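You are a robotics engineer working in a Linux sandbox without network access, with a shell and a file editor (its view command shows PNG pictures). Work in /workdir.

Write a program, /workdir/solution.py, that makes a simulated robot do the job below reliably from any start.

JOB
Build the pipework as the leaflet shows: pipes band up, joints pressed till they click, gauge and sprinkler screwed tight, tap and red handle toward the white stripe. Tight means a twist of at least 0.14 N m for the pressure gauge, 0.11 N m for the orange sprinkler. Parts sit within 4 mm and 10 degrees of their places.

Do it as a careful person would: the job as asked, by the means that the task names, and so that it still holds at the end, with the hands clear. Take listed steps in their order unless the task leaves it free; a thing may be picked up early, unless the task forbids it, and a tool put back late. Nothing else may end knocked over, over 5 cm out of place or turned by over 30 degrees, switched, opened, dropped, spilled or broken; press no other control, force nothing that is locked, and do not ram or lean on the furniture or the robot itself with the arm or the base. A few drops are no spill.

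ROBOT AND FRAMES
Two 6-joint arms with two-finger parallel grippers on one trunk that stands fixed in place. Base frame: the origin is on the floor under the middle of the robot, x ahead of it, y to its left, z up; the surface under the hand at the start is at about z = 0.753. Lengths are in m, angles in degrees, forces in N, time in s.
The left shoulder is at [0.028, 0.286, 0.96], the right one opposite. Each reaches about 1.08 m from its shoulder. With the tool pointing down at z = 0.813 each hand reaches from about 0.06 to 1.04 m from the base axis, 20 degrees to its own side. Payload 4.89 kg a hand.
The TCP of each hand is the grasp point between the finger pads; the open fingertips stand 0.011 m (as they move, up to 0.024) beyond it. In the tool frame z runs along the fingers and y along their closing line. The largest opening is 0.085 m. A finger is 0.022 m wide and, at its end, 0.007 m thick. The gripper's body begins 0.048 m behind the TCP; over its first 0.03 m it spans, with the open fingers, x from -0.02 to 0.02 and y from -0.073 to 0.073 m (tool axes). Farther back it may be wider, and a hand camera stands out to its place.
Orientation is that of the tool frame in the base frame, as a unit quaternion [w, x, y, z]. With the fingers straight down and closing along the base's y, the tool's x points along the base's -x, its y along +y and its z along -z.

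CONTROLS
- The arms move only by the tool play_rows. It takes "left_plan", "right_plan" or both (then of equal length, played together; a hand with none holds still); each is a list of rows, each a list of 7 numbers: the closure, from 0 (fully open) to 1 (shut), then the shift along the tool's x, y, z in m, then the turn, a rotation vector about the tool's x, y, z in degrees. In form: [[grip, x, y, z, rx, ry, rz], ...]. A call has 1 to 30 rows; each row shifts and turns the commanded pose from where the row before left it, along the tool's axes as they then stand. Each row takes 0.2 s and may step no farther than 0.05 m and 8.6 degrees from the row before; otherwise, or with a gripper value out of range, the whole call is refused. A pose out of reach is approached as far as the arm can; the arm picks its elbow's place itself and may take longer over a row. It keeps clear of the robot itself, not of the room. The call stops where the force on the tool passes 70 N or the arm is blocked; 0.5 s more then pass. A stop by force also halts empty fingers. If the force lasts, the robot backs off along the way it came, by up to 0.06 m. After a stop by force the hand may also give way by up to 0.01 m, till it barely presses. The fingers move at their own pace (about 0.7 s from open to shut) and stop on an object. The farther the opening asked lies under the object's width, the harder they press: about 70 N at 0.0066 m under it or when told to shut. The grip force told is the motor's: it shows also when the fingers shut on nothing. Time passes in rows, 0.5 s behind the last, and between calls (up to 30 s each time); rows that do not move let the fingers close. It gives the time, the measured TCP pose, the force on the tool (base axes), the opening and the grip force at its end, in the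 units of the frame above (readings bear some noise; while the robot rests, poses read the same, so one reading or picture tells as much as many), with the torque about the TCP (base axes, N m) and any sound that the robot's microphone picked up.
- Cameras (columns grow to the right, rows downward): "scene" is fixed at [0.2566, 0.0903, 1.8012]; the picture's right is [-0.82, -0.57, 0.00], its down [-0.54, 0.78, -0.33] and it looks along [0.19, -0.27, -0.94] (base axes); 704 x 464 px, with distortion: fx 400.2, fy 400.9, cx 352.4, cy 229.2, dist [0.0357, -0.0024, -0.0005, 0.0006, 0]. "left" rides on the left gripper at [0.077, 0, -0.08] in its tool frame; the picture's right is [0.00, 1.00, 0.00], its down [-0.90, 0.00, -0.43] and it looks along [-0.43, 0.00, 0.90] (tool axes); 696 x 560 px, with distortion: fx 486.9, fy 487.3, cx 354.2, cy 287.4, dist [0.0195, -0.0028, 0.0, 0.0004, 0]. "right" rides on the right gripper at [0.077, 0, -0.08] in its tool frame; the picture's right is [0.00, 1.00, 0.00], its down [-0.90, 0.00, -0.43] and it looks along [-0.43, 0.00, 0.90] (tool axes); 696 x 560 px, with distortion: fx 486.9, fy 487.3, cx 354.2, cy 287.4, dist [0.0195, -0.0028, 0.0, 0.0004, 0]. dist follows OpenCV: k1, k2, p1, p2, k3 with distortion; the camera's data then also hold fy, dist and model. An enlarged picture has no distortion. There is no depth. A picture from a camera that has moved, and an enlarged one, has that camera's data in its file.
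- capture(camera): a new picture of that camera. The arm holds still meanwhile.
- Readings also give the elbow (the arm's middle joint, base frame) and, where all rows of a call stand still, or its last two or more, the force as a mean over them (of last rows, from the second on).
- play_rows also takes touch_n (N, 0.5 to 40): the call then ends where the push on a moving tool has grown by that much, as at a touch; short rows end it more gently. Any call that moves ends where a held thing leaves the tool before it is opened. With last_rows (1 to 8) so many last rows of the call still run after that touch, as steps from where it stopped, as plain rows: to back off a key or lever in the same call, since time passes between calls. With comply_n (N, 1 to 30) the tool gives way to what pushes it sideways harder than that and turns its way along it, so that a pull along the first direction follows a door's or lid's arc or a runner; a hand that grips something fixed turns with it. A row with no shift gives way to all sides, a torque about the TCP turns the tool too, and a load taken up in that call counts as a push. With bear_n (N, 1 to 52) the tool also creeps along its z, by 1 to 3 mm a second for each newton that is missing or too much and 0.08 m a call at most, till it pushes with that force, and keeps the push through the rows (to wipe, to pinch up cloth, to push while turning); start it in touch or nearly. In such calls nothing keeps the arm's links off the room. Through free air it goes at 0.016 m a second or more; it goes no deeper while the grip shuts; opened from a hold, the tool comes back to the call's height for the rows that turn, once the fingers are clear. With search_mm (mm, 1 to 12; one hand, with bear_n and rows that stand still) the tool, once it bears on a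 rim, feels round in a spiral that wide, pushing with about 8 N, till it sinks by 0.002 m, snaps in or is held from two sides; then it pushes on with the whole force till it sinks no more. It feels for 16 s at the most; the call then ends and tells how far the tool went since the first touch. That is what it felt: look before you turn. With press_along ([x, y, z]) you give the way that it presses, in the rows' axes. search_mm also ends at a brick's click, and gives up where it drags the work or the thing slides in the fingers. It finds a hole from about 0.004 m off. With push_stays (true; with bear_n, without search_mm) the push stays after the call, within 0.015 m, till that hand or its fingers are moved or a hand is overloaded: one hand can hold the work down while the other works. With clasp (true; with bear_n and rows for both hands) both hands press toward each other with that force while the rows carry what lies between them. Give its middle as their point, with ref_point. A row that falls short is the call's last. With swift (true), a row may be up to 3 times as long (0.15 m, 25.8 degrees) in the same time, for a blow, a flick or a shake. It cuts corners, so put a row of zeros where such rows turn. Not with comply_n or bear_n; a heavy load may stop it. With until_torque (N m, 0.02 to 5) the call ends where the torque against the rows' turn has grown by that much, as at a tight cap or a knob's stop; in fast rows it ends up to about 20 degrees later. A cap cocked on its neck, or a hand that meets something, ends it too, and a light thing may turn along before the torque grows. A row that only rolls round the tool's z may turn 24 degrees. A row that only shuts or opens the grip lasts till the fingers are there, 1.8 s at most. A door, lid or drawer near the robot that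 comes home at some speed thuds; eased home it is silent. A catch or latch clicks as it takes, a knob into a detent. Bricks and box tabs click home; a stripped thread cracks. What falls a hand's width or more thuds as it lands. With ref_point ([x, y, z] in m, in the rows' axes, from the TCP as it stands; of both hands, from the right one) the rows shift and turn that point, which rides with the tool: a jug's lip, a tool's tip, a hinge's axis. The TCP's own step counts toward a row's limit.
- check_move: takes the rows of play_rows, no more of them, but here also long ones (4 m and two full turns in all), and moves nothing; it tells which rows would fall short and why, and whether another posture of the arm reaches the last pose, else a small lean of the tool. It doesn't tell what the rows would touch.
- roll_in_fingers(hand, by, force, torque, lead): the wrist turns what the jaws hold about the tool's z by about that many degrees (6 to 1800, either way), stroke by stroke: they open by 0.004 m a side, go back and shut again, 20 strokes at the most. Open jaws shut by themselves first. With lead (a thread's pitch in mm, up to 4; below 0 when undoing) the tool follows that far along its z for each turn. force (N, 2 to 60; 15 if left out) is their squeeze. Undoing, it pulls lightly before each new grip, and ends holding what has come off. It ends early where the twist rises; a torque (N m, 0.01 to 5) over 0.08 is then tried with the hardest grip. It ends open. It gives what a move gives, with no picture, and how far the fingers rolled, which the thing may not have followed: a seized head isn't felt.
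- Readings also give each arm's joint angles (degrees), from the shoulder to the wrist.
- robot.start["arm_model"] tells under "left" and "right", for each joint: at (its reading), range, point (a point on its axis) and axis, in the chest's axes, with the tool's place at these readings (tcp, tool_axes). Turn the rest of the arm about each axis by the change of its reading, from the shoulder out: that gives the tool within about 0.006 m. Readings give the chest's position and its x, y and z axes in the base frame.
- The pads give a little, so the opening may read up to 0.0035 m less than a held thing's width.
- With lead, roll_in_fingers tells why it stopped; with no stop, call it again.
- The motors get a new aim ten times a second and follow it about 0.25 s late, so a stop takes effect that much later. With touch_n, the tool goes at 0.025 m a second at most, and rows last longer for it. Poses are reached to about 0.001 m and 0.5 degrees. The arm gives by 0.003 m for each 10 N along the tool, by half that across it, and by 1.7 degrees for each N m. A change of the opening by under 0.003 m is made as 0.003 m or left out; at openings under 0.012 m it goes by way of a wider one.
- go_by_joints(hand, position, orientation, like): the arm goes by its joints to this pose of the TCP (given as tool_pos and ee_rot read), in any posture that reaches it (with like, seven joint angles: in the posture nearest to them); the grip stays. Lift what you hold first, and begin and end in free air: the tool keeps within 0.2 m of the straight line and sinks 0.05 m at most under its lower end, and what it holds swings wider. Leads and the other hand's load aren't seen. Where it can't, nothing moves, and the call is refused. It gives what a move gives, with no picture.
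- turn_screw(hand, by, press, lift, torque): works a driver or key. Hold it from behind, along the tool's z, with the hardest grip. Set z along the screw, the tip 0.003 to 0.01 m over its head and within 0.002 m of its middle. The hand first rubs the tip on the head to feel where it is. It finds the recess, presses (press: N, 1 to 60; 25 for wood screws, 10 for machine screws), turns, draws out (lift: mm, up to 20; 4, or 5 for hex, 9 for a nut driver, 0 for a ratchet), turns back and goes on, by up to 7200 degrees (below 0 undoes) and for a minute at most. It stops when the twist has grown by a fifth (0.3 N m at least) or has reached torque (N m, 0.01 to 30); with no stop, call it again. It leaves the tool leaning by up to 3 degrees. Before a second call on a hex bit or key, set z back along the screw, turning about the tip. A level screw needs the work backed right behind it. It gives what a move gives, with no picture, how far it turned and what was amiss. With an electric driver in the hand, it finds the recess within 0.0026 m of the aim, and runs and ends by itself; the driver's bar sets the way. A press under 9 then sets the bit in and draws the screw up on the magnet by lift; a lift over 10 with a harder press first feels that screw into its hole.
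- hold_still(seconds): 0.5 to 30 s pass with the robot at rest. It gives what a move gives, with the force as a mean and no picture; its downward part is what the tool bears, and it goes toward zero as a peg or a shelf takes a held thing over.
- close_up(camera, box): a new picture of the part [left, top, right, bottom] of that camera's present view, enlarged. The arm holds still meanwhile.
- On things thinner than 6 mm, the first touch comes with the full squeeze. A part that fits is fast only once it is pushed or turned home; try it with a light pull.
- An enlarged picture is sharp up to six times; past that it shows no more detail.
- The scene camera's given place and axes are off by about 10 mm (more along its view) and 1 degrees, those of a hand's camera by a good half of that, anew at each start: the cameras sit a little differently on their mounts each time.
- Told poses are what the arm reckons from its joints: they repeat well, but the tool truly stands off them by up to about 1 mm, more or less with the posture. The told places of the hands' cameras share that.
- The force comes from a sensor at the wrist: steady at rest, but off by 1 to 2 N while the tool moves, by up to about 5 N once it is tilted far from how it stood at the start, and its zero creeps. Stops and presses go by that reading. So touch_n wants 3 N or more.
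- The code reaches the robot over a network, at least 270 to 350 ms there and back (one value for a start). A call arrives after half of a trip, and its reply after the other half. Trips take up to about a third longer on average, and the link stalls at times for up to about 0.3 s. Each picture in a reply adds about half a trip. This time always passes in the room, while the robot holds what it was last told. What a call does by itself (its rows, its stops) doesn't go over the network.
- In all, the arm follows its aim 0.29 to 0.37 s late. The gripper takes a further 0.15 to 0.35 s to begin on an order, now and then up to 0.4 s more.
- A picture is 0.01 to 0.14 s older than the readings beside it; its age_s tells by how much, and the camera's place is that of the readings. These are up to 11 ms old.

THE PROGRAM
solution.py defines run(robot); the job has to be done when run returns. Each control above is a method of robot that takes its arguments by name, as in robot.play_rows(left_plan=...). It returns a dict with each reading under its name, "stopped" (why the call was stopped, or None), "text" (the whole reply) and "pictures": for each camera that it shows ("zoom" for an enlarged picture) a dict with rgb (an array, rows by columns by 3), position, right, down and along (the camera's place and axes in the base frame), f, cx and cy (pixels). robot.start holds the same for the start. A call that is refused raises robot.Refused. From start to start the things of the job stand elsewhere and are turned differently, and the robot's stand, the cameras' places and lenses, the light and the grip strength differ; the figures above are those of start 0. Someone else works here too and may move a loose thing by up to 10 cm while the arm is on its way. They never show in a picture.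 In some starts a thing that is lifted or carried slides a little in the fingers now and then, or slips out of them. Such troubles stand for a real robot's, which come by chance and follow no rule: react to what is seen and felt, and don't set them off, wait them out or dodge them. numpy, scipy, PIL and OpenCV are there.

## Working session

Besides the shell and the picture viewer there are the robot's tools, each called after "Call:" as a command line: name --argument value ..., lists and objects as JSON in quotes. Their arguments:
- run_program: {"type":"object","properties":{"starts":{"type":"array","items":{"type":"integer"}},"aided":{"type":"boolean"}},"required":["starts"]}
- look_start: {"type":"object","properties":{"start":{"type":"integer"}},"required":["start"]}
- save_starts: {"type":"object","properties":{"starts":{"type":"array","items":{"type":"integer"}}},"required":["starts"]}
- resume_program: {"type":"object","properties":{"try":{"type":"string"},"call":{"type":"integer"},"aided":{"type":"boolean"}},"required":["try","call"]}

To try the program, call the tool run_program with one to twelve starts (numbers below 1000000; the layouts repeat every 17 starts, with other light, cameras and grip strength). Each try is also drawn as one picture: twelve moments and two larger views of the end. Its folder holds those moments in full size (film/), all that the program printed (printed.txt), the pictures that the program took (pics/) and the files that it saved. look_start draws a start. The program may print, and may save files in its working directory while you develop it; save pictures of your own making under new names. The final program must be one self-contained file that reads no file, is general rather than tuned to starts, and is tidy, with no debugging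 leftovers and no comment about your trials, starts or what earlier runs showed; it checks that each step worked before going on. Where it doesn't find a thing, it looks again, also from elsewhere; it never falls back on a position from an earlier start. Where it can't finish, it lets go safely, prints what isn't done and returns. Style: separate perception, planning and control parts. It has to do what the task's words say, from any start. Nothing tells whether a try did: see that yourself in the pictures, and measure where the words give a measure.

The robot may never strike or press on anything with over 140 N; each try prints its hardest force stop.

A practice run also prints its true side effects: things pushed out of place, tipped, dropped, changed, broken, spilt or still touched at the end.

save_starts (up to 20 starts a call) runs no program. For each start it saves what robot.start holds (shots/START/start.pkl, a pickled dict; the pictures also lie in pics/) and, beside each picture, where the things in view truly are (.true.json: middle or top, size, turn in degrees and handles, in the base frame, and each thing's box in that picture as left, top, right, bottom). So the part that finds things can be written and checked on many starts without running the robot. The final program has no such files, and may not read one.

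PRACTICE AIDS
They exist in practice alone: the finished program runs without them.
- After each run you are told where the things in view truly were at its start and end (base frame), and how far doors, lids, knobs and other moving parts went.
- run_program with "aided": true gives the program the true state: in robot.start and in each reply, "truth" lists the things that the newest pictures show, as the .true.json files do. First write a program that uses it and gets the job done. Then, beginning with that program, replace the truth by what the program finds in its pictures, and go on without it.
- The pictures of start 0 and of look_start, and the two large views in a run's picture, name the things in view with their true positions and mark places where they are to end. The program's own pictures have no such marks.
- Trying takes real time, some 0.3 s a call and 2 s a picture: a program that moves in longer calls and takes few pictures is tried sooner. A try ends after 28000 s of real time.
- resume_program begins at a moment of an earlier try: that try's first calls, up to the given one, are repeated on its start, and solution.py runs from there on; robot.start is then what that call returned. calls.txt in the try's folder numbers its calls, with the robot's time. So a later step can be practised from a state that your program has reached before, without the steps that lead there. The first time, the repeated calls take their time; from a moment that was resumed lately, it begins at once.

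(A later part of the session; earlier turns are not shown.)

```bash
cd /workdir && cat src/40* src/50*
```

```text
# ======================================================================================
# Perception: what is known of the things on the table
# ======================================================================================

TABLE_HEIGHT = 0.753
PLAUSIBLE, CONVINCING = 0.2, 0.28
RESTING, ANCHORED, SEATED = leeway(4, 0.05, 0.3, 8), leeway(1, 0.001, 0.001, 1), leeway(0.3, 4, 0.3, 8)
PINCHED = np.diag(np.r_[np.array([0.5, 0.3, 1]) * MM, np.radians([0.1, 1.5, 3])] ** -2)


class World:
    """The things found so far, the parts that are built in, and planes that the arms stay behind."""

    def __init__(self):
        self.things, self.last_seen, self.doubtful, self.built = {}, {}, set(), []
        self.table, self.bounds = TABLE_HEIGHT, [(-0.53 * Y, -Y)]

    def __getitem__(self, name):
        return self.things[name]

    def __contains__(self, name):
        return name in self.things

    def put(self, thing):
        self.things[thing.name], self.last_seen[thing.name] = thing, thing.middle
        if thing.name == "header":
            self.table = thing.pose[2, 3]
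            for part in self.built:
                self.put(part.at(self.seat(part)))

    def build(self, part):
        self.built.append(part)
        self.put(part.at(self.seat(part)))

    def forget(self, name):
        self.things.pop(name, None)

    def others(self, name=None):
        return [thing for thing in self.things.values() if thing.name != name]

    def seat(self, part):
        return self[part.base].pose @ part.seat

    def misfit(self, part, thing):
        """How far a part is beside and above its seat, and by what angle it is off."""
        offset = inverse(self.seat(part)) @ thing.pose
        angle = angle_between(offset[:3, 2], Z) if part.shape.round else gap(offset, np.eye(4))[1]
        return np.hypot(*offset[:2, 3]), offset[2, 3], angle

    def is_started(self, part):
        """Whether a part already sits on its base, home or not."""
        beside, above, angle = self.misfit(part, self[part.name])
        return beside < 3.5 * MM and -3 * MM < above < part.depth * MM and angle < 8

    def free_holders(self, part):
        poses = [self[part.board].pose @ holder for holder in part.holders]
        feet = np.array([other.pose[:3, 3] for other in self.others(part.name)])
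        return [pose for pose in poses if np.linalg.norm(feet - pose[:3, 3], axis=1).min() > 15 * MM]

    def resting_spots(self, part, centre, reach):
        """Places around a centre where a part could rest."""
        table = grid(np.r_[centre[:2], self.table], reach, grain(part.shape))
        decks = [(self[name], table + height * Z) for name, height in DECKS.items()]
        spots = np.concatenate([table] + [level[deck.distance(level) < 4 * MM] for deck, level in decks])
        for other in self.others(part.name):
            spots = spots[other.distance(spots + 8 * MM * Z) > 0]
        return spots

    def guess_fixture(self, name, views):
        """The likeliest few places of a fixture in wide views of the table."""
        shape = FIXTURES[name]
        spots = grid(np.array([0.62, 0, self.table]), (0.3, 0.7), grain(shape))
        return scan(Thing(name, shape, np.eye(4)), spins(shape), spots, views, self.others(name), count=3)

    def find_fixture(self, guess, view):
        """Look for a fixture near a guess in one view from above."""
        spots = grid(np.r_[guess.pose[:2, 3], self.table], 0.13, grain(guess.shape))
        poses = [found.pose for found in scan(guess, spins(guess.shape), spots, [view], count=3)]
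        score, best = best_of([sight(guess.at(pose), view) for pose in poses + [poses[0] @ turn(Z, 90)]], [view])
        if score > CONVINCING:
            self.put(best)
        return score > CONVINCING

    def orient_board(self, name, views):
        """A board looks the same from both ends; the parts in its holders tell which way it lies."""
        def stocked(board):
            return sum(best_of([fit(part.at(board.pose @ holder), views, [board]) for holder in part.holders],
                               views, [board])[0] for part in PARTS if part.board == name)
        self.put(max((self[name].at(self[name].pose @ turn(Z, angle)) for angle in (0, 180)), key=stocked))

    def set_bounds(self, views=()):
        """Keep off the wall at the table's right edge, and off the leaflet and the wall at the back."""
        board = self["fittings board"].pose[:3, 3]
        right = unit(flat(board - self["pipe board"].pose[:3, 3]))
        clarity, *side = find_table_edge(views, board, right) if views else (0,)
        back = np.cross(Z, right)
        foot = board + back * max(0.19, ((self["header"].points - board) @ back).max() + 0.02)
        self.bounds = [side if clarity > 0.4 else (board + 0.29 * right, right),
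                       (foot, unit(back - 0.466 * Z)), (foot + 0.18 * back, back)]

    def confirm(self, name, views, stiffness=FREE, hidden_by=()):
        """Refit a known thing. True if the views bear it out, False if not, None if it is out of sight."""
        others = [*self.others(name), *hidden_by]
        thing = fit(self[name], views, others, stiffness)
        score = agreement(thing, views, others)
        if score is None:
            return None
        if score > PLAUSIBLE:
            self.put(thing)
        return score > PLAUSIBLE

    def sight_base(self, part, view, held):
        """What a held part goes on, as one view shows it; None if the pipework is not where it was."""
        if self.confirm("header", [view], ANCHORED, [held]) is False:
            return None
        base = self[part.base]
        seen = fit(base, [view], [*self.others(part.base), held], ANCHORED, FINE)
        return seen if gap(base.pose, seen.pose)[0] < 2 * MM else base

    def find_in_holders(self, part, views):
        others = self.others(part.name)
        score, best = best_of([fit(part.at(pose), views, others, RESTING) for pose in self.free_holders(part)],
                              views, others)
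        if score > PLAUSIBLE:
            self.put(best)
        return score > PLAUSIBLE

    def find_loose(self, part, views, centre, reach):
        """Look for a part around a centre, however it rests. It counts only if two views show it."""
        others, spots = self.others(part.name), self.resting_spots(part, centre, reach)
        guesses = scan(part.at(np.eye(4)), resting_turns(part.shape), spots, views, others, count=6)
        guesses += [self[part.name]] if part.name in self else []
        fitted = [fit(guess, views, others) for guess in guesses]
        score, best = best_of([thing for thing in fitted
                               if sum(len(view.outline(thing, others)) > 30 for view in views) > 1], views, others)
        self.forget(part.name)
        if score > CONVINCING:
            self.put(fit(best, views, others, FREE, FINE))
            self.doubtful.add(part.name)
        return score > CONVINCING

    def review(self, views, centre, reach):
        """Check the loose parts around a centre, and look for those that should be there but are not."""
        near = [part for part in PARTS if part not in self.built and part.name in self.last_seen
                and np.linalg.norm(flat(self.last_seen[part.name] - centre)) < reach]
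        for part in near:
            if part.name in self and self.confirm(part.name, views) is False:
                self.forget(part.name)
        for part in [part for part in near if part.name not in self and not self.find_in_holders(part, views)]:
            self.find_loose(part, views, centre, reach)


def find_in_hand(expected, view):
    """Where a held part is, given where it was; None if the view does not show it there."""
    axes = np.kron(np.eye(2), view.tool[:3, :3])
    pads, hinge = apply(view.tool, 0.012 * Z), view.tool[:3, 1]
    slips = [shift(-drop * MM * Z) @ turn_about(pads, hinge, angle)
             for drop, angle in ((0, 0), (7, 0), (14, 0), (0, -12), (0, 12), (0, -28), (0, 28))]
    fitted = [fit(expected.at(slip @ expected.pose), [view], (), axes @ PINCHED @ axes.T) for slip in slips]
    (first, _), (score, best) = best_of(fitted[:1], [view]), best_of(fitted, [view])
    if score < 0.7 * PLAUSIBLE:
        return None
    return fit(best if score > 1.15 * first else fitted[0], [view], (), axes @ PINCHED @ axes.T, FINE)
# ======================================================================================
# Planning
# ======================================================================================

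HOVER = 22 * MM
DRAG = 30 * MM


class Terrain:
    """A height map of the things on the table, widened by each of several margins.
    Whatever stays above it can come straight down and go straight up."""

    CELL, CORNER, SIZE = 1.5 * MM, np.array([0.15, -0.9]), (640, 1200)
    MARGINS = (1, 2, 3, 4, 8, 14)

    def __init__(self, things, table):
        heights = np.full(self.SIZE, table, np.float32)
        for thing in things:
            points = apply(thing.pose, thing.shape.hull)
            np.maximum.at(heights.ravel(), self.cells(points), points[:, 2].astype(np.float32))
        heights = cv2.morphologyEx(heights, cv2.MORPH_CLOSE, np.ones((5, 5), np.uint8))
        self.heights, self.layers = heights.ravel(), []
        for width in range(1, self.MARGINS[-1] + 1):
            kernel = cv2.getStructuringElement(cv2.MORPH_CROSS if width % 2 else cv2.MORPH_RECT, (3, 3))
            heights = cv2.dilate(heights, kernel)
            if width in self.MARGINS:
                self.layers.append(heights.ravel())

    def cells(self, points):
        places = np.clip(((points[..., :2] - self.CORNER) / self.CELL).astype(int), 0, np.array(self.SIZE) - 1)
        return places[..., 0] * self.SIZE[1] + places[..., 1]

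    def clearance(self, points):
        """The widest margin by which the points stay off everything; 0 if they do not."""
        cells, clearance = self.cells(points), 0.0
        for margin, layer in zip(self.MARGINS, self.layers):
            if (layer[cells] > points[:, 2] - 1.5 * MM).any():
                break
            clearance = margin * self.CELL
        return clearance

    def lift(self, points):
        """How far the points have to rise to pass well over everything."""
        return (self.layers[-1][self.cells(points)] - points[:, 2]).max() + 20 * MM

    def is_level(self, points, height):
        """Whether the ground under the points lies at that height, with nothing standing close by."""
        cells = self.cells(points)
        return self.heights[cells].min() > height - 3 * MM and self.layers[-2][cells].max() < height + 3 * MM

    def room(self, spots):
        """The radius of the level ground around each spot."""
        radii = np.arange(2, 52, 4) * MM
        around = spots[:, None, None] + radii[:, None, None] * Lathe.ring(1, 0.2)
        level = (np.abs(self.heights[self.cells(around)] - around[..., 2]) < 3 * MM).all(2)
        return 4 * MM * np.cumprod(level, axis=1).sum(1)


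@dataclass
class Grasp:
    """A way to hold a part."""

    part: Part
    hold: np.ndarray  # the part's pose in the tool frame
    width: float
    opening: float  # wide enough to come down around the part and to leave it
    merit: float

    @property
    def slant(self):
        """The angle between the hand and the part's axis; 0 for a grasp from its top."""
        return angle_between(self.hold[:3, 2], -Z)

    def tool(self, pose):
        """Where the tool is when the part is at a pose."""
        return pose @ inverse(self.hold)


def plumb(thing):
    """The pose of a thing that stands, rid of a slight lean."""
    if angle_between(thing.axis, Z) > 5:
        return thing.pose
    return shift(thing.middle) @ swing(thing.axis, Z) @ shift(-thing.middle) @ thing.pose


def jaw_frames(part, thing):
    """Tool frames, set between the fingertips, from which a part might be pinched; each with a merit."""
    tilt = angle_between(thing.axis, Z)
    if tilt < 35:
        for spin in range(0, 360, 15) if part.shape.round else (90, -90, 65, -65, 115, -115):
            merit = 0 if part.shape.round or abs(spin) == 90 else -2
            for higher, pitch in ((0, 0), (4, 0)) + (() if part.twist else ((1, 14), (1, -14))):
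                jaws = thing.pose @ place(0, 0, part.tip_height + higher) @ pointing_down(spin, pitch)
                yield jaws, merit - higher / 2 - abs(pitch) / 4
        return
    waist = apply(thing.pose, np.array(part.waist) * MM)
    for toward in range(0, 360, 45) if tilt > 155 else [heading(thing.axis)]:
        for lean, pitch, flip, bite in itertools.product(
                (0, -12, 12), (0, -20, 20, 30, 35, 40, 50, 55, 60, 65), (0, 180), (6, 3, 11, 15)):
            rotation = turn(thing.axis, lean) @ pointing_down(toward, pitch) @ turn(Z, flip)
            yield shift(waist) @ rotation @ place(0, 0, bite), -abs(lean) / 6 - 2.5 * (bite < 6) + bite / 20
    if part.shape.round and part.shape.height < 0.05 and abs(tilt - 90) < 25:
        down = unit(thing.axis * thing.axis[2] - Z)
        lengthwise = frame(np.c_[np.cross(thing.axis, down), thing.axis, down], thing.middle)
        for pitch, flip, bite in itertools.product((0, -20, 20), (0, 180), (11, 8)):
            yield lengthwise @ turn(Y, pitch) @ turn(Z, flip) @ place(0, 0, bite), bite / 3 - 5


def pinch(thing, jaws):
    """The tool pose that centres the jaws on a thing, the width that they close to, and the
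    opening with which they just pass it on their way down. None if it offers no hold there."""
    def span(drop):
        x, y, z = apply(inverse(raised(jaws, drop)) @ thing.pose, thing.shape.hull).T
        return y[(np.abs(x) < 11 * MM) & (z < 0) & (z > -0.037)]
    between = span(0)
    if len(between) < 10 or not 10 * MM < np.ptp(between) < 0.06:
        return None
    middle, width = (between.max() + between.min()) / 2, np.ptp(between)
    passing = 2 * np.abs(np.concatenate([between, span(0.012), span(0.024)]) - middle).max()
    return jaws @ shift([0, middle, -fingertip_reach(width)]), width, passing


def within(bounds, points, margin):
    return all((points @ normal).max() + margin < point @ normal for point, normal in bounds)


def parking(linkage, bounds):
    """A tucked-in pose of an arm, swung as far outward as the room allows."""
    for angle in range(32, -5, -4):
        spot = apply(turn(Z, np.sign(linkage.root[1]) * angle), [0.3, linkage.offset, 0.24])
        pose = linkage.pose(linkage.root + spot, -Z, 0)
        if within(bounds, linkage.chain(pose)[4:], ARM_RADIUS + 0.02):
            break
    return pose


class Planner:
    """Chooses poses and paths for one arm among the things as they are now known."""

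    UNDERSIDE = ARM_RADIUS * np.r_[[-Z], unit(Lathe.ring(1, 0.8) - Z), Lathe.ring(1, 0.8)]

    def __init__(self, world, linkage, partner, start, without=None):
        self.world, self.linkage, self.partner, self.start = world, linkage, partner, start
        self.terrain = Terrain(world.others(without), world.table)
        parked = parking(partner, world.bounds)
        self.parked = np.r_[partner.chain(parked), apply(parked, np.outer((0, -0.08, -0.16), Z))][:, None]

    def body(self, pose, riders):
        """Points around the arm and those that ride with the tool; None where the arm may not go."""
        chain = self.linkage.chain(pose)
        if chain is None:
            return None
        riders = apply(pose, riders)
        if (not within(self.world.bounds, chain, ARM_RADIUS) or not within(self.world.bounds, riders, 0)
                or np.linalg.norm(self.parked - np.r_[chain, riders[::150]], axis=2).min() < 2 * ARM_RADIUS):
            return None
        return np.r_[riders, (chain[:, None] + self.UNDERSIDE).reshape(-1, 3)]

    def clearance(self, pose, opening):
        body = self.body(pose, hand_hull(round(opening / MM)))
        return 0.0 if body is None else self.terrain.clearance(body)

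    def effort(self, pose):
        """A small penalty for a long way to a pose, and for one near the wrist's limit."""
        roll = self.linkage.roll(pose)
        return abs(roll - self.linkage.roll(self.start)) / 200 + max(0.0, abs(roll) - 150) / 8

    def route(self, goal, riders):
        """Corners of a path to a goal: up as far as needed, across, and down."""
        def leg(start, end):
            poses = self.linkage.between(start, end, np.linspace(0, 1, 25))
            bodies = [self.body(pose, riders) for pose in poses]
            lifts = [(pose[2, 3], self.terrain.lift(apply(pose, riders) if body is None else body))
                     for pose, body in zip(poses, bodies)]
            cruise = max(map(sum, lifts)) if any(lift > 0 for _, lift in lifts) else 0
            corners = [raised(pose, cruise - pose[2, 3]) for pose in (start, end) if pose[2, 3] < cruise - MM]
            return corners + [end], sum(body is None for body in bodies)

        def detour(share):
            middle = (self.start[:3, 3] + goal[:3, 3]) / 2
            position = middle + share * (np.array([0.55, 0, self.world.table + 0.3]) - middle)
            via = self.linkage.pose(position, -Z, (self.linkage.roll(self.start) + self.linkage.roll(goal)) / 2)
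            return [first + second for first, second in zip(leg(self.start, via), leg(via, goal))]

        corners, faults = leg(self.start, goal)
        if faults:
            corners, faults = min([(corners, faults), detour(0.3), detour(0.7)], key=lambda path: path[1])
        return corners

    def viewpoints(self, target, distance, count, pitches=(5, -8), name=None):
        """Poses that show a target from directions well apart, in an order that spares the wrist."""
        options = []
        for farther, pitch, yaw in itertools.product((1, 1.25, 1.55), pitches, range(0, 360, 20)):
            pose = looking_at(target, farther * distance, yaw, pitch)
            body, eye = self.body(pose, hand_hull(85)), apply(pose, CAMERA_PLACE)
            if body is not None and self.terrain.lift(body) < 0:
                hidden = name and any(other.hides(target[None], eye)[0] for other in self.world.others(name))
                options.append((pose, eye - target, 25 * farther + 40 * bool(hidden) + 12 * self.effort(pose)
                                + 10 * pitches.index(pitch)))
        chosen = []
        while options and len(chosen) < count:
            merits = [min([50] + [angle_between(line, other) for _, other, _ in chosen]) - cost
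                      for _, line, cost in options]
            chosen.append(options.pop(int(np.argmax(merits))))
        poses = sorted((pose for pose, _, _ in chosen), key=self.linkage.roll)
        return poses[::-1] if poses and self.effort(poses[-1]) < self.effort(poses[0]) else poses

    def grasps(self, part, thing, slants=(0, 180), least_merit=-9):
        """The ways in which the hand can take a part that rests somewhere, best first."""
        thing, grasps = thing.at(plumb(thing)), []
        for jaws, merit in jaw_frames(part, thing):
            slant = angle_between(jaws[:3, 2], -thing.axis)
            if merit < least_merit or not slants[0] <= slant <= slants[1] or self.linkage.chain(jaws) is None:
                continue
            pose, width, passing = pinch(thing, jaws) or (None, 0, 0)
            if pose is None or (slant < 1 and abs((inverse(jaws) @ pose)[1, 3]) > MM):
                continue
            options = []
            for opening in np.minimum(passing + np.array([14, 9, 5]) * MM, FULL_OPENING):
                stretch = fingertip_reach(width) - fingertip_reach(opening)
                clearance = self.clearance(pose @ shift(stretch * Z), opening)
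                options.append((min(clearance, (opening - passing) / 2), opening))
                if clearance >= (opening - passing) / 2:
                    break
            clearance, opening = max(options)
            if clearance > 0 and self.clearance(pose, width) > 0:
                merit += clearance / MM - self.effort(pose) - angle_between(pose[:3, 2], -Z) / 60
                grasps.append(Grasp(part, inverse(pose) @ thing.pose, width, opening, merit))
        return sorted(grasps, key=lambda grasp: -grasp.merit)

    def mounting(self, grasp):
        """The turn about its seat with which a held part is best built in, or None."""
        part, options = grasp.part, []
        if grasp.slant > 24:
            return None
        for spin in range(0, 360, 15) if part.shape.round else [0]:
            goal = self.world.seat(part) @ turn(Z, spin)
            if self.linkage.chain(raised(grasp.tool(goal), part.depth * MM + HOVER)) is not None:
                clearance = min(self.clearance(grasp.tool(goal @ turn(Z, -stroke)), grasp.width + 12 * MM)
                                for stroke in (range(0, 160, 26) if part.twist else [0]))
                if clearance > 0:
                    options.append((min(clearance / MM, 12) / 3 - self.effort(grasp.tool(goal)), spin))
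        return turn(Z, max(options)[1]) if options else None

    def square_on(self, pose, height, opening, stroke=0):
        """A tool pose on a part's axis, with the fingertips at a height on it and room to turn by a stroke."""
        def merit(tool):
            clearance = min(self.clearance(tool @ turn(Z, angle), opening + 10 * MM)
                            for angle in range(0, stroke + 1, 26))
            return min(clearance / MM, 12) / 3 - self.effort(tool) if clearance > 0 else -np.inf
        tools = [pose @ shift((height + fingertip_reach(opening)) * Z) @ pointing_down(spin)
                 for spin in range(0, 360, 15)]
        best = max(tools, key=merit)
        return best if merit(best) > -np.inf else None

    def free_spots(self):
        """Level places on the fittings board and on the table between the boards, the roomy ones first."""
        board, pipes = (self.world[name].pose for name in ("fittings board", "pipe board"))
        row = shift((board[:3, 3] + pipes[:3, 3]) / 2) @ turn(Z, heading(board[:3, 3] - pipes[:3, 3]))
        spots = np.r_[apply(board, grid(DECKS["fittings board"] * Z, 0.1, 0.01)),
                      apply(row, grid(np.zeros(3), (gap(board, pipes)[0] / 2, 0.11), 0.015))]
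        rooms, chosen = self.terrain.room(spots), []
        for k in np.argsort(-rooms, kind="stable"):
            if rooms[k] > 0.026 and (np.linalg.norm(spots[chosen] - spots[k], axis=1) > 0.025).all():
                chosen.append(k)
        chosen.sort(key=lambda k: 0.08 * np.linalg.norm(spots[k] - self.start[:3, 3]) - min(rooms[k], 0.044))
        return spots[chosen]

    def placings(self, grasp, rotation, spots, spare):
        """Poses on the spots at which a held part, turned so, can be let go, with or without room to spare."""
        shape = grasp.part.shape
        turned = rotation @ shift(-shape.middle)
        resting = raised(turned, -apply(turned, shape.points)[:, 2].min())
        for spot in spots:
            poses = [shift(spot) @ turn(Z, spin) @ resting for spin in range(0, 360, 20)]
            for pose in sorted(poses, key=lambda pose: self.effort(grasp.tool(pose))):
                if self.terrain.is_level(apply(pose, shape.points), spot[2]) and all(
                        self.clearance(grasp.tool(turn_about(spot, Z, angle) @ pose), grasp.opening) > spare * 5 * MM
                        for angle in ((0, -8, 8) if spare else (0,))):
                    yield pose

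    def standing(self, grasp, spare=True):
        """Where a held part can be stood upright, or None. One that is held from above has to go
        where an arm that reaches its seat can take it."""
        part, spots = grasp.part, self.free_spots
        if apply(grasp.tool(np.eye(4)), hand_hull(round(grasp.width / MM)))[:, 2].min() < spare * 1.5 * MM:
            return None
        if grasp.slant < 24:
            above = (part.shape.height + 2 * HOVER) * Z
            able = [arm for arm in (self.linkage, self.partner) if arm.reaches(self.world.seat(part)[:3, 3] + above)]
            spots = [spot for spot in spots if any(arm.reaches(spot + above) for arm in able)]
        return next(self.placings(grasp, turn(X, part.lean), spots, spare), None)

    def laying(self, grasp, spare=True):
        """Where a held part can be laid, or None; with room to spare, it is easy to stand up from there."""
        approach = flat(grasp.hold[2, :3])
        if np.linalg.norm(approach) < 0.3:
            return None
        for pose in itertools.islice(self.placings(grasp, swing(approach, -Z), self.free_spots, spare), 80):
            if not spare or self.righting_grasp(grasp.part, grasp.part.at(pose), least_merit=0):
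                return pose
        return None

    def staging(self, grasp):
        """Where to put down a held part that cannot be built in as it is held, or None."""
        for spare, find in ((True, self.standing), (False, self.standing), (True, self.laying), (False, self.laying)):
            pose = find(grasp, spare)
            if pose is not None:
                return pose
        return None

    def righting_grasp(self, part, thing, least_merit=-9):
        """A grasp with which a part that lies can be stood up, or None."""
        return next((grasp for grasp in self.grasps(part, thing, (25, 66), least_merit)[:10]
                     if grasp.merit > least_merit + 3 and self.standing(grasp) is not None), None)

    def direct_grasp(self, part):
        """A grasp with which a part can be built in at once, or None."""
        hopeless = set()
        for grasp in self.grasps(part, self.world[part.name], (0, 15)):
            kind = tuple(np.round(grasp.hold[:3, 2 * part.shape.round:3], 2).ravel())
            if kind not in hopeless and self.mounting(grasp) is not None:
                return grasp
            hopeless.add(kind)
        return None

    def staging_grasp(self, part):
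        """A grasp with which a part can be put down again in a handier way, or None."""
        thing = self.world[part.name]
        grasps = self.grasps(part, thing)
        if angle_between(thing.axis, Z) < 35:
            return next((grasp for grasp in grasps[:6] if self.standing(grasp) is not None), None)
        righting = self.righting_grasp(part, thing)
        for grasp in [grasp for grasp in grasps if 30 < grasp.slant < 152][:6]:
            if righting and righting.merit > min(2.5, grasp.merit - 1.5):
                break
            if self.laying(grasp) is not None:
                return grasp
        return righting

    def dragging(self, part):
        """Where shut fingertips have to touch a hemmed-in part, and which way they draw it free; or None."""
        thing, options = self.world[part.name], []
        points = thing.points
        middle = points[np.linalg.norm(flat(points - thing.middle), axis=1) < 12 * MM]
        top, upper = middle[middle[:, 2].argmax()], points[points[:, 2] > points[:, 2].min() + 6 * MM]
        inward = unit(flat(self.world["fittings board"].middle - top))
        for angle in range(0, 360, 45):
            way = turn(Z, heading(thing.axis) + angle)[:3, 0]
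            travel = DRAG * (way + (way @ thing.axis) * flat(thing.axis)) / 2
            blocked = np.mean(self.terrain.heights[self.terrain.cells(upper + travel)] > upper[:, 2])
            freed = self.grasps(part, thing.at(shift(travel) @ thing.pose), least_merit=-2)
            for flip in (0, 180):
                tool = shift(top - 7 * MM * way + fingertip_reach(0) * Z) @ pointing_down(heading(way) + flip)
                if all(self.clearance(shift(share * DRAG * way) @ tool, 0) > 0 for share in (0, 0.5, 1)):
                    merit = (freed[0].merit if freed else -3) + 3 * min(0, way @ inward) - 100 * blocked
                    options.append((merit - self.effort(tool), tool, way))
        return max(options, key=lambda option: option[0])[1:] if options else None
```

```bash
cd /workdir && cat src/60* src/65* 
```

```text
# ======================================================================================
# Control: the arms
# ======================================================================================


class Setback(Exception):
    """A step did not work as planned; it may work when tried afresh."""


class Hopeless(Exception):
    """The job cannot be finished."""


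class Arm:
    """Moves one hand, and keeps its latest readings, the pose it was last told and what it holds."""

    GIVE = np.array([0.15, 0.15, 0.36]) * MM

    def __init__(self, robot, side):
        self.robot, self.side, self.mount = robot, side, Mount()
        self.linkage = Linkage(robot.start["arm_model"][side], np.array(robot.start["chest position"]))
        self.closure, self.grasp, self.clicked, self.zero = 0.0, None, False, np.zeros(3)
        self.read(robot.start)
        self.aim = self.pose

    def read(self, reply):
        side = self.side
        rotation = Rotation.from_quat(np.roll(reply[f"{side}_ee_rot"], -1)).as_matrix()
        self.pose = frame(rotation, reply[f"{side}_tool_pos"])
        self.opening = reply[f"{side}_width"]
        self.force = np.array(reply[f"{side}_force"]) - self.zero
        self.stopped = reply["stopped"] or ""
        self.clicked |= bool(re.search("snap|click", str(reply.get("heard", ""))))

    @property
    def position(self):
        return self.pose[:3, 3]

    @property
    def held(self):
        return self.grasp.part.at(self.pose @ self.grasp.hold)

    @property
    def riders(self):
        """Points around the hand and what it holds, in the tool frame."""
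        hand = hand_hull(round(max(self.opening, (1 - self.closure) * FULL_OPENING) / MM))
        return np.r_[hand, apply(self.grasp.hold, self.grasp.part.shape.hull)] if self.grasp else hand

    def play(self, poses, **options):
        """Send the hand through the poses, a row each. False if that was cut short."""
        for first in range(0, len(poses), 30):
            rows = []
            for pose in poses[first:first + 30]:
                step = inverse(self.aim) @ pose
                rows.append([self.closure, *step[:3, 3].tolist(), *rotation_vector(step).tolist()])
                self.aim = pose
            self.read(self.robot.play_rows(**{f"{self.side}_plan": rows}, **options))
            if self.stopped:
                self.aim = self.pose
                break
        if self.grasp and ("left the tool" in self.stopped or self.opening < self.grasp.width / 2):
            name, self.grasp = self.grasp.part.name, None
            raise Setback(f"the {name} slipped out of the fingers")
        return not self.stopped

    def glide(self, start, end, stride):
        """Row poses from start to end that speed up and slow down gently."""
        swing_angle = angle_between(start[:3, 2], end[:3, 2])
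        angle = abs(self.linkage.roll(end) - self.linkage.roll(start)) + swing_angle
        for count in itertools.count(max(1, int(angle / 30))):
            time = np.arange(1, count + 1) / count
            poses = self.linkage.between(start, end, time - 0.06 * np.sin(2 * np.pi * time))
            steps = np.array([gap(a, b) for a, b in zip([start] + poses, poses)])
            if (steps.max(0) <= (stride, 8.4)).all():
                return poses

    def move(self, *targets, stride=0.048, tolerance=3 * MM):
        """Go through free air by way of some poses, and take out what the arm lags at the end."""
        for _ in range(2):
            poses = [pose for start, end in zip((self.aim, *targets), targets)
                     for pose in self.glide(start, end, stride) + [end]]
            if not self.play(poses):
                raise Setback(f"the {self.side} hand was stopped: {self.stopped}")
            self.aim, targets = self.pose, targets[-1:]
            distance, angle = gap(self.pose, targets[0])
            if max(distance, angle * MM) < tolerance:
                return
        if distance > 8 * MM or angle > 3:
            raise Setback(f"the {self.side} hand fell short")

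    def rise(self, height):
        self.move(raised(self.pose, height), stride=0.014)

    def tare(self):
        self.zero, self.force = self.zero + self.force, np.zeros(3)

    def feel(self, way, force, step=5 * MM):
        """Shift the hand until it meets that much resistance. True if it did."""
        count = max(1, int(np.ceil(np.linalg.norm(way) / step)))
        return not self.play([shift(way * (k + 1) / count) @ self.aim for k in range(count)], touch_n=force)

    def bear(self, force, direction, poses, **options):
        """Push in a direction with a steady force through some rows."""
        self.play(poses, bear_n=force, press_along=(direction @ self.aim[:3, :3]).tolist(), **options)
        self.aim = self.pose

    def ease_off(self):
        """Give way until the hand no longer presses on anything."""
        for _ in range(3):
            if np.linalg.norm(self.force) > 4:
                give = self.GIVE * (self.force @ self.pose[:3, :3])
                self.play([self.aim @ shift(share * give) for share in (0.5, 1, 1)])
        self.aim = self.pose

    def want_opening(self, opening):
        self.closure = float(np.clip(1 - opening / FULL_OPENING, 0, 1))

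    def set_opening(self, opening):
        self.want_opening(opening)
        self.play([self.aim] * 2)

    def release(self):
        """Let go of the held part, and give it as it then sits."""
        self.ease_off()
        thing, opening, self.grasp = self.held, self.grasp.opening, None
        self.set_opening(opening)
        return thing

    def screw_in(self, torque):
        """Turn what is between the fingers. True once it takes that much twist."""
        self.read(self.robot.roll_in_fingers(hand=self.side, by=1440, force=30, torque=torque, lead=1.8))
        self.aim = self.pose
        self.want_opening(self.opening)
        return "twist" in self.stopped

    def look(self):
        picture = self.robot.capture(camera=self.side)["pictures"][self.side]
        return View(picture, self.mount, self.pose, self.opening)


class Rig:
    """Both arms, moved along planned paths with the idle one out of the way."""

    def __init__(self, robot, world):
        self.world, self.left, self.right = world, Arm(robot, "left"), Arm(robot, "right")
        self.active = self.left

    def partner(self, arm):
        return self.right if arm is self.left else self.left

    def arms_by_nearness(self, point):
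        return sorted((self.left, self.right), key=lambda arm: np.linalg.norm(arm.linkage.root - point))

    def planner(self, arm, without=None):
        return Planner(self.world, arm.linkage, self.partner(arm).linkage, arm.pose, without)

    def go(self, arm, goal):
        self.active = arm
        arm.move(*self.planner(arm).route(goal, arm.riders))

    def park(self, arm):
        goal = parking(arm.linkage, self.world.bounds)
        if gap(arm.pose, goal)[0] > 0.015:
            self.go(arm, goal)

    def travel(self, arm, goal):
        self.park(self.partner(arm))
        self.go(arm, goal)

    def look_from(self, arm, poses):
        views = []
        for pose in poses:
            self.travel(arm, pose)
            if not arm.grasp and arm.closure > 0:
                arm.set_opening(FULL_OPENING)
            views.append(arm.look())
        return views

    def look_around(self, arm, target, distance, count, **options):
        return self.look_from(arm, self.planner(arm).viewpoints(target, distance, count, **options))
# ======================================================================================
# Control: looking for things
# ======================================================================================

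# Points of the table that the left and the right hand look at first, and if need be next.
SURVEYS = [([(0.6, 0.4), (0.6, 0.15)], [(0.55, -0.25), (0.6, -0.05)]),
           ([(0.52, 0.48), (0.7, 0.25)], [(0.68, -0.22), (0.5, 0.0)])]


class Scout:
    """Carries the cameras to where they show what has to be known."""

    def __init__(self, rig):
        self.rig, self.world = rig, rig.world

    def survey(self):
        """Find the header and the boards, calibrate both cameras on them, and find the parts."""
        for targets in SURVEYS:
            try:
                guesses = self.overview(targets)
                self.settle_in(self.rig.right, "fittings board", guesses)
                self.settle_in(self.rig.left, "pipe board", {**guesses, "header": [self.world["header"]]})
                return
            except Setback as setback:
                print(f"Looking again: {setback}.")
        raise Setback("the header and the boards were not found")

    def overview(self, targets):
        """Rough guesses of where each fixture is."""
        views, guesses = [], {}
        for arm, points in zip((self.rig.left, self.rig.right), targets):
            own = self.rig.look_from(arm, [looking_at(np.r_[point, TABLE_HEIGHT], 0.55, 0, 16) for point in points])
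            arm.mount.balance(own)
            views += own
        self.world.things.clear()
        for name in FIXTURES:
            guesses[name] = self.world.guess_fixture(name, views)
            self.world.put(guesses[name][0])
        self.world.set_bounds()
        return guesses

    def find_fixture(self, arm, guesses):
        """Check guesses of a fixture's place from above, and give the view that shows it."""
        for guess in guesses:
            for view in self.rig.look_around(arm, guess.middle, 0.42, 1, pitches=(CAMERA_PITCH, 10)):
                if self.world.find_fixture(guess, view):
                    return view
        raise Setback(f"the {guesses[0].name} was not found")

    def settle_in(self, arm, board, guesses):
        """Calibrate an arm's camera on the header and a board, and find that board's parts."""
        rig, world = self.rig, self.world
        views = [self.find_fixture(arm, guesses["header"])]
        views += rig.look_around(arm, world["header"].middle, 0.3, 3, pitches=(-5, 8))
        board_views = [self.find_fixture(arm, guesses[board])]
        centre = world[board].middle - 0.03 * X
        board_views += rig.look_around(arm, centre, 0.37, 2, pitches=(0, 10))
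        for thing in calibrate([world["header"], world[board]], views + board_views):
            if best_of([thing], views + board_views)[0] < PLAUSIBLE:
                raise Setback(f"the views of the {thing.name} do not agree")
            world.put(thing)
        if board == "fittings board":
            world.orient_board(board, board_views)
            world.set_bounds(board_views)
        world.last_seen.update({part.name: centre for part in PARTS if part.board == board})
        world.review(board_views, centre, 0.23)

    def take_stock(self, centre, arm, reach=0.2):
        """Look afresh at all that is around a place, and give the views."""
        centre = np.r_[centre[:2], self.world.table + 0.04]
        views = self.rig.look_around(arm, centre, 0.36, 3, pitches=(5, 15))
        for name in FIXTURES:
            fixture = self.world[name]
            if np.linalg.norm(fixture.middle - centre) < reach and self.world.confirm(name, views, STANDING) is False:
                self.world.confirm(name, views + [self.find_fixture(arm, [fixture])], STANDING)
        self.world.review(views, centre, reach)
        return views

    def search(self, part):
        """Look for a missing part where it was last seen, and then all along the table."""
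        world, last = self.world, self.world.last_seen[part.name]
        ends = world["pipe board"].middle, world["fittings board"].middle
        row = [ends[0] + share * (ends[1] - ends[0]) + ahead * X
               for share in (-0.25, 0.25, 0.7, 1.15) for ahead in (-0.06, 0.14)]
        for centre in [last] + sorted(row, key=lambda point: np.linalg.norm(point - last)):
            views = self.take_stock(centre, self.rig.arms_by_nearness(centre)[0])
            if part.name in world or (views and world.find_loose(part, views, centre, 0.26)):
                return
        raise Hopeless(f"the {part.name} is nowhere to be seen")

    def examine(self, part, arm):
        """Make sure from close by how a loose part rests."""
        centre = self.world[part.name].middle
        views = self.rig.look_around(arm, centre, 0.21, 2, name=part.name)
        self.world.review(views, centre, 0.09)
        if part.name in self.world:
            self.world.find_loose(part, views, self.world[part.name].middle, 0.02)
        self.world.doubtful.discard(part.name)
```

```bash
cd /workdir && cat src/70* dev.py lg lk.py
```

```text
# ======================================================================================
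# Control: handling the parts
# ======================================================================================

PRESS_FORCE = 52
TWIST_MARGIN = 2.0
STROKE = 156


class Fitter:
    """The skills: picking a part up, putting it down, and joining it to its base."""

    def __init__(self, rig):
        self.rig, self.world = rig, rig.world

    def approach(self, arm, name, relative, opening):
        """Bring the open hand down around a part, to a pose given in the part's frame."""
        before = self.world[name]
        pose = plumb(before) @ relative
        fingertips = apply(pose, hand_hull(round(opening / MM)))[:, 2].min()
        height = max(before.points[:, 2].max() + 12 * MM - fingertips, 20 * MM)
        arm.want_opening(opening)
        self.rig.travel(arm, raised(pose, height))
        seen = self.world.confirm(name, [arm.look()], RESTING)
        if seen is False or np.linalg.norm(self.world[name].middle - before.middle) > 6 * MM:
            raise Setback(f"the {name} is not where it was")
        pose = plumb(self.world[name]) @ relative
        arm.move(raised(pose, height - 6 * MM), tolerance=0.4 * MM)
        arm.tare()
        if arm.feel(pose[:3, 3] - arm.position, 6):
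            raise Setback(f"the fingers met something on their way to the {name}")

    def pick(self, arm, grasp):
        name = grasp.part.name
        self.approach(arm, name, inverse(grasp.hold), grasp.opening)
        arm.set_opening(0)
        if not -4 * MM < arm.opening - grasp.width < 2.5 * MM:
            arm.set_opening(grasp.opening)
            raise Setback(f"the fingers did not close on the {name} as planned")
        arm.grasp = replace(grasp, hold=inverse(arm.pose) @ plumb(self.world[name]), width=arm.opening)
        self.world.forget(name)
        arm.rise(28 * MM)

    def drag(self, arm, part, pose, way):
        """Draw a hemmed-in part free with the shut fingertips on its back."""
        arm.want_opening(0)
        self.rig.travel(arm, raised(pose, 15 * MM))
        arm.tare()
        if arm.feel(-19 * MM * Z, 3.5, step=1.5 * MM):
            arm.bear(5, -Z, [shift(share * DRAG * way) @ arm.aim for share in np.linspace(0, 1, 13)])
            arm.ease_off()
        self.world.doubtful.add(part.name)
        arm.rise(20 * MM)

    def check_hold(self, arm):
        """See how the held part sits in the fingers, and give the view."""
        view = arm.look()
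        held = find_in_hand(arm.held, view)
        if held is not None:
            arm.grasp = replace(arm.grasp, hold=inverse(arm.pose) @ held.pose)
        return view

    def carry(self, arm, pose):
        """Bring the held part to a pose, even if it shifts in the fingers, and give a view from there."""
        for _ in range(3):
            self.rig.travel(arm, arm.grasp.tool(pose))
            view = self.check_hold(arm)
            distance, angle = gap(arm.pose, arm.grasp.tool(pose))
            if distance < 6 * MM and angle < 4:
                break
            if self.rig.planner(arm).clearance(arm.grasp.tool(raised(pose, -HOVER)), arm.grasp.width) == 0:
                raise Setback(f"the {arm.grasp.part.name} has shifted in the fingers")
        return view

    def set_down(self, arm, pose):
        self.carry(arm, raised(pose, HOVER))
        arm.move(arm.grasp.tool(raised(pose, 6 * MM)), stride=0.01)
        arm.tare()
        arm.feel(-10 * MM * Z, 3.5, step=1.2 * MM)
        thing = arm.release()
        self.world.put(thing.at(shift(flat(thing.middle - thing.at(pose).middle)) @ pose))
        if angle_between(pose[:3, 2], Z) > 10:
            self.world.doubtful.add(thing.name)
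        arm.rise(30 * MM)

    def put_on(self, arm, spin):
        """Start the held part on its base; press it home or give it its first quarter turn."""
        part, world = arm.grasp.part, self.world
        view = self.carry(arm, raised(world[part.base].pose @ part.rim @ spin, HOVER))
        base = world.sight_base(part, view, arm.held)
        if base is None:
            raise Setback(f"the {part.base} is not where it was")
        rim = base.pose @ part.rim @ spin
        down = -rim[:3, 2]

        def depth():
            return (arm.held.pose[:3, 3] - rim[:3, 3]) @ down

        arm.move(arm.grasp.tool(raised(rim, 5 * MM)), stride=0.01, tolerance=0.3 * MM)
        arm.tare()
        arm.clicked = False
        arm.feel((part.depth + 6) * MM * down, 5 if part.twist else 10, step=3 * MM)
        if depth() < 3 * MM:
            arm.ease_off()
            arm.bear(10 if part.twist else 20, down, [arm.aim] * 4, search_mm=4)
        if depth() < 2 * MM:
            raise Setback(f"the {part.name} did not find its way onto the {part.base}")
        if part.twist:
            arm.ease_off()
            foot = arm.held.pose[:3, 3]
            arm.bear(6, down, [turn_about(foot, down, angle) @ arm.aim for angle in range(8, 128, 8)])
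        else:
            self.press(arm, down)
        thing = arm.release()
        world.put(thing)
        arm.rise(thing.points[:, 2].max() + 35 * MM - arm.position[2])
        if arm.clicked and not part.twist:
            self.verify(arm, part)

    @staticmethod
    def press(arm, direction):
        """Push until a joint clicks, or until it gives no more."""
        for _ in range(3):
            before = arm.position
            if not arm.clicked:
                arm.bear(PRESS_FORCE, direction, [arm.aim] * 10)
            if (arm.position - before) @ direction < 0.3 * MM:
                break

    def push_home(self, arm, part):
        """Press a started part home from its top, with shut fingertips."""
        points = part.shape.points
        top = points[np.hypot(*points[:, :2].T) < 15 * MM, 2].max()
        seat = self.world.seat(part)
        home = self.rig.planner(arm, part.name).square_on(seat, top, 0)
        arm.want_opening(0)
        self.rig.travel(arm, raised(home, (part.depth + 6) * MM))
        arm.tare()
        arm.clicked = False
        arm.feel(-(part.depth + 8) * MM * Z, 10)
        self.press(arm, -seat[:3, 2])
        arm.ease_off()
        proud = arm.position[2] - home[2, 3]
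        arm.rise(15 * MM)
        arm.set_opening(FULL_OPENING)
        if not arm.clicked and proud > 1.5 * MM:
            raise Setback(f"the {part.name} does not go home")
        self.verify(arm, part)

    def tighten(self, arm, part):
        """Screw a started part down until it is tight."""
        opening = 2 * np.hypot(*part.shape.points[:, :2].T).max() + 10 * MM
        above = self.world.misfit(part, self.world[part.name])[1]
        pose = self.rig.planner(arm, part.name).square_on(self.world.seat(part), part.tip_height * MM, opening, STROKE)
        self.world.put(part.at(raised(self.world.seat(part), above)))
        self.approach(arm, part.name, inverse(self.world.seat(part)) @ pose, opening)
        tight = arm.screw_in(TWIST_MARGIN * part.twist)
        self.world.put(part.at(self.world.seat(part)))
        arm.rise(part.shape.height + (12 - part.tip_height) * MM)
        if not tight:
            raise Setback(f"the {part.name} is not tight yet")
        self.verify(arm, part)

    def verify(self, arm, part):
        """See that a joined part sits where the leaflet has it."""
        if not self.world.confirm(part.name, [arm.look()], SEATED):
            raise Setback(f"the {part.name} is not to be seen on the {part.base}")
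        beside, above, angle = self.world.misfit(part, self.world[part.name])
        if max(beside, abs(above)) > 3 * MM or angle > 9:
            raise Setback(f"the {part.name} does not sit right")
        self.world.build(part)


# ======================================================================================
# Control: the job
# ======================================================================================


class Job:
    """Works through the leaflet, choosing each move from what is known at that moment."""

    def __init__(self, robot):
        self.world = World()
        self.rig = Rig(robot, self.world)
        self.scout, self.fitter = Scout(self.rig), Fitter(self.rig)

    def do(self):
        self.scout.survey()
        for step in STEPS:
            for move in itertools.count():
                pending = [part for part in step if part not in self.world.built]
                if not pending:
                    break
                if move > 12 + 5 * len(step):
                    raise Hopeless(f"the {pending[0].name} could not be built in")
                try:
                    self.advance(pending)
                except Setback as setback:
                    print(f"Trying afresh: {setback}.")
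                    self.recover()

    def advance(self, pending):
        """Make one move toward building in one of some parts."""
        world, rig = self.world, self.rig
        if rig.active.grasp:
            return self.deliver(rig.active)
        for part in pending:
            if part.name not in world:
                return self.scout.search(part)
            if world.is_started(part):
                return self.finish(part)
        for tactic, rank, part in itertools.product(
                (Planner.direct_grasp, Planner.staging_grasp, Planner.dragging), (0, 1), pending):
            arm = rig.arms_by_nearness(world[part.name].middle)[rank]
            plan = tactic(rig.planner(arm, part.name), part)
            if plan and part.name in world.doubtful:
                return self.scout.examine(part, arm)
            if plan:
                return self.fitter.pick(arm, plan) if isinstance(plan, Grasp) else self.fitter.drag(arm, part, *plan)
        raise Setback(f"there is no way to take the {pending[0].name}")

    def deliver(self, arm):
        """Build in the held part, or else put it down so that it can be taken in a better way."""
        planner = self.rig.planner(arm)
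        spin = planner.mounting(arm.grasp)
        if spin is not None:
            return self.fitter.put_on(arm, spin)
        pose = planner.staging(arm.grasp)
        if pose is None:
            raise Setback(f"there is no room to put down the {arm.grasp.part.name}")
        return self.fitter.set_down(arm, pose)

    def finish(self, part):
        arm = self.rig.arms_by_nearness(self.world[part.name].middle)[0]
        return self.fitter.tighten(arm, part) if part.twist else self.fitter.push_home(arm, part)

    def recover(self):
        """Back off after a setback and see how things stand."""
        arm = self.rig.active
        for part in PARTS:
            if part.name not in self.world and not (arm.grasp and arm.grasp.part is part):
                self.world.last_seen[part.name] = arm.position
        with contextlib.suppress(Setback):
            arm.ease_off()
            arm.rise(30 * MM)
            self.scout.take_stock(arm.position, arm)

    def withdraw(self):
        """Put down what is still held, and take both hands away from the work."""
        arm = self.rig.active
        with contextlib.suppress(Setback):
            pose = self.rig.planner(arm).staging(arm.grasp) if arm.grasp else None
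            if pose is not None:
                self.fitter.set_down(arm, pose)
        with contextlib.suppress(Setback):
            if arm.grasp:
                arm.feel((self.world.table - arm.position[2]) * Z, 4)
                arm.release()
        for arm in (arm, self.rig.partner(arm)):
            with contextlib.suppress(Setback):
                self.rig.park(arm)


def run(robot):
    job = Job(robot)
    try:
        job.do()
    except (Setback, Hopeless, robot.Refused) as reason:
        print(f"Stopping: {reason}.")
    job.withdraw()
    missing = [part.name for part in PARTS if part not in job.world.built]
    print(f"Not built in: {', '.join(missing)}." if missing else "The pipework is built.")
# ---- development add-on: logging only
import pickle, sys, time, traceback
_run = run
_N={'red pipe':'red-banded pipe','blue pipe':'blue-banded pipe','green pipe':'green-banded pipe','black pipe':'black-banded pipe','yellow pipe':'yellow-banded pipe','riser':'thin riser pipe','valve':'white stop valve','tap':'elbow tap','gauge':'pressure gauge','cap':'pipe end cap','socket':'threaded socket','reducer':'white reducer','sprinkler':'orange sprinkler','header':'pipe header'}
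class _S: t=0; n=0; T={}; looks=[]; job=None; f=None; score=None
def _log(*a): print(f'{_S.n:3d} {_S.t:5.0f}',*a,file=_S.f,flush=True)
def _f(v,k=1,d=1): return '['+' '.join(f'{x*k:.{d}f}' for x in v)+']'
def _p6(E): return _f(np.r_[E[:3,3]/MM,rotation_vector(E)])
def _desc(t):
    s=f'{_f(t.middle,1e3)} t{angle_between(t.axis,Z):.0f}'
    q=_S.T.get(_N.get(t.name,t.name))
    if q: s+=f' err{_f(t.middle-q["centre"],1e3)} T{q["tilt"]}'
    return s
class _Robot:
    def __init__(s,r): s.r=r; s.start=r.start; s.Refused=r.Refused
    def __getattr__(s,name):
        def call(**k):
            try: r=getattr(s.r,name)(**k)
            except s.Refused as e: _log('REFUSED',name,e); raise
            _S.n+=1;_S.t=r.get('t',_S.t)
            if name=='capture':
                _S.T={t['name']:t for t in r.get('truth',[])};a=getattr(_S.job.rig,k['camera'])
                _S.looks.append(dict(n=_S.n,side=a.side,pic={x:y for x,y in r['pictures'][a.side].items() if x!='rgb'},tool=a.pose,w=a.opening,err=a.mount.error,hue=a.mount.table_hue,things={n:t.pose for n,t in _S.job.world.things.items()},built=[p.name for p in _S.job.world.built],bounds=_S.job.world.bounds,held=a.grasp and (a.grasp.part.name,a.grasp.hold),T=_S.T))
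                pickle.dump(_S.looks,open('looks.pkl','wb'))
                return r
            sd=k.get('hand') or ('left' if 'left_plan' in k else 'right');a=getattr(_S.job.rig,sd)
            o={x:y for x,y in k.items() if 'plan' not in x and x not in('press_along','hand')}
            _log('   .',sd[0],len(k.get(sd+'_plan',[])),o or '',_f(r[sd+'_tool_pos'],1e3),f'j6 {r[sd+"_joint angles"][6]:.0f} w{r[sd+"_width"]*1e3:.1f}','F',_f(np.array(r[sd+'_force'])-a.zero,1,0),'T',_f(r[sd+'_wrist_torque'],1,2),r['stopped'] or '',r.get('heard',''),'OUT OF REACH' if 'reach' in r['text'] else '', r['text'][:600].replace('\n',' | ') if name!='play_rows' else '')
            return r
        return call
def _wrap(cls,name,before=None,after=None):
    f=getattr(cls,name)
    def g(self,*a,**k):
        if before: _log(name,before(self,*a,**k))
        r=f(self,*a,**k)
        if after: _log(' ',name,after(r,self,*a,**k))
        return r
    setattr(cls,name,g)
_ag=agreement
def agreement(*a):
    _S.score=_ag(*a);return _S.score
_bo=best_of
def best_of(*a):
    r=_bo(*a);_S.score=r[0];return r
def _w(r,w,n): return f'{n} {r} {_S.score or 0:.2f} '+(_desc(w[n]) if n in w else '')
_wrap(World,'confirm',after=lambda r,w,n,*a,**k:_w(r,w,n))
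_wrap(World,'find_in_holders',after=lambda r,w,p,*a:_w(r,w,p.name))
_wrap(World,'find_loose',after=lambda r,w,p,*a:_w(r,w,p.name))
_wrap(World,'find_fixture',after=lambda r,w,g,*a:_w(r,w,g.name))
_wrap(World,'set_bounds',after=lambda r,w,*a:f'{_f(w.bounds[0][0],1e3,0)} {heading(w.bounds[0][1]):.0f} d{np.linalg.norm(w.bounds[0][0]-w["fittings board"].pose[:3,3]):.3f}')
_wrap(World,'sight_base',after=lambda r,w,p,*a:r and _p6(inverse(w[p.base].pose)@r.pose))
_wrap(World,'build',before=lambda w,p:f'{p.name} misfit {_f(np.array(w.misfit(p,w[p.name]))*[1e3,1e3,1])}')
_wrap(Scout,'settle_in',after=lambda r,s,a,*x:f'{a.side} mount {_p6(a.mount.error)} header {_desc(s.world["header"])} {heading(s.world["header"].pose[:3,0]):.1f}')
for _n in ('examine','search'): _wrap(Scout,_n,before=lambda s,p,*a:p.name)
_wrap(Scout,'take_stock',before=lambda s,c,*a:_f(c,1e3,0))
_wrap(Fitter,'pick',before=lambda s,a,g:f'{g.part.name} {a.side} merit {g.merit:.1f} slant {g.slant:.0f} w {g.width*1e3:.1f} open {g.opening*1e3:.0f}')
_wrap(Fitter,'set_down',before=lambda s,a,p:f'{a.grasp.part.name} {_f(p[:3,3],1e3)} t{angle_between(p[:3,2],Z):.0f}')
_wrap(Fitter,'put_on',before=lambda s,a,p:f'{a.grasp.part.name} home tcp z {a.grasp.tool(s.world.seat(a.grasp.part))[2,3]*1e3:.1f}')
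for _n in ('drag','tighten','push_home'): _wrap(Fitter,_n,before=lambda s,a,p,*x:f'{p.name} {a.side}')
_fih=find_in_hand
def find_in_hand(e,v):
    r=_fih(e,v);R=v.tool[:3,:3]
    _log('  in hand',e.name,f'{_S.score:.2f}',r and f'mid{_f((r.middle-e.middle)@R,1e3)} foot{_f((r.pose[:3,3]-e.pose[:3,3])@R,1e3)} rot{_f(rotation_vector(r.pose@inverse(e.pose))@R)} {_desc(r)}');return r
_wrap(Job,'recover',before=lambda j:'SETBACK '+str(sys.exc_info()[1]))
_init=Job.__init__
def _i(s,r): _S.job=s;_init(s,r)
Job.__init__=_i
def run(robot):
    _S.f=open('log.txt','w')
    try: _run(_Robot(robot))
    except Exception: _log(traceback.format_exc()); print('CRASH',traceback.format_exc()[-300:])
    _log('end cpu',time.process_time())
#!/bin/bash
# lg RUN from to [q]
f=$(ls -d /workdir/runs/$1* | tail -1)/log.txt
awk -v a=$2 -v b=$3 '$1>=a && $1<=b' $f | if [ "$4" = q ]; then grep -v '    \. '; else cat; fi | sed -E "s/ +/ /g; s/stopped in row ([0-9]+) .[a-z]+ hand.:/STOP\1/; s/the force on the tool changed.*tool got/touch/; s/-0([] ])/0\1/g; s/-?0\.00?([] ])/0\1/g; s/'//g; s/t: [0-9.]+ \|.*(chest|$)//" | cut -c1-${W:-170}
from meas import *
import glob,sys
from PIL import Image
np.set_printoptions(suppress=True,linewidth=200,precision=2)
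PN={p.name:p for p in PARTS}
NAMES={'red pipe':'red-banded pipe','blue pipe':'blue-banded pipe','green pipe':'green-banded pipe','black pipe':'black-banded pipe','yellow pipe':'yellow-banded pipe','riser':'thin riser pipe','valve':'white stop valve','tap':'elbow tap','gauge':'pressure gauge','cap':'pipe end cap','socket':'threaded socket','reducer':'white reducer','sprinkler':'orange sprinkler','header':'pipe header'}
def rundir(r): return sorted(glob.glob(f'/workdir/runs/{r}'))[-1]
@functools.cache
def looks(r): return {e['n']:e for e in pickle.load(open(rundir(r)+'/looks.pkl','rb'))}
def p6(E): return np.round(np.r_[E[:3,3]/MM,rotation_vector(E)],1)
def get(r,n):
    e=looks(r)[n];m=Mount();m.error,m.table_hue=e['err'],e['hue']
    v=View({**e['pic'],'rgb':np.array(Image.open(sorted(f for f in glob.glob(rundir(r)+'/pics/*.png') if '/000_' not in f)[list(looks(r)).index(n)]).convert('RGB'))},m,e['tool'],e['w'])
    w=World()
    for k,P in e['things'].items(): w.put(Thing(k,FIXTURES[k] if k in FIXTURES else PN[k].shape,P))
    w.built=[PN[k] for k in e['built']];w.bounds=e['bounds']
    held=e['held'] and PN[e['held'][0]].at(e['tool']@e['held'][1])
    return v,w,held,e
if __name__=='__main__':
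    # lk.py run:n[:name[:scale[:half]]] ...
    ims=[]
    for a in sys.argv[1:]:
        r,n,*x=a.split(':');v,w,h,e=get(r,int(n));ts=w.others()+([h] if h else [])
        if x and x[0]=='raw': ims.append(cv2.resize(draw(v,[]),None,fx=.7,fy=.7));continue
        if not x: ims.append(cv2.resize(draw(v,ts),None,fx=.7,fy=.7));continue
        t=h if x[0]=='h' else w[x[0].replace('_',' ')]
        ims.append(draw(v,ts,float(x[1]) if x[1:] else 1.5,(t.middle,int(x[2]) if x[2:] else 170)))
    cv2.imwrite('v/a.jpg',tile(ims,2 if ims[0].shape[1]>400 else 3))
```

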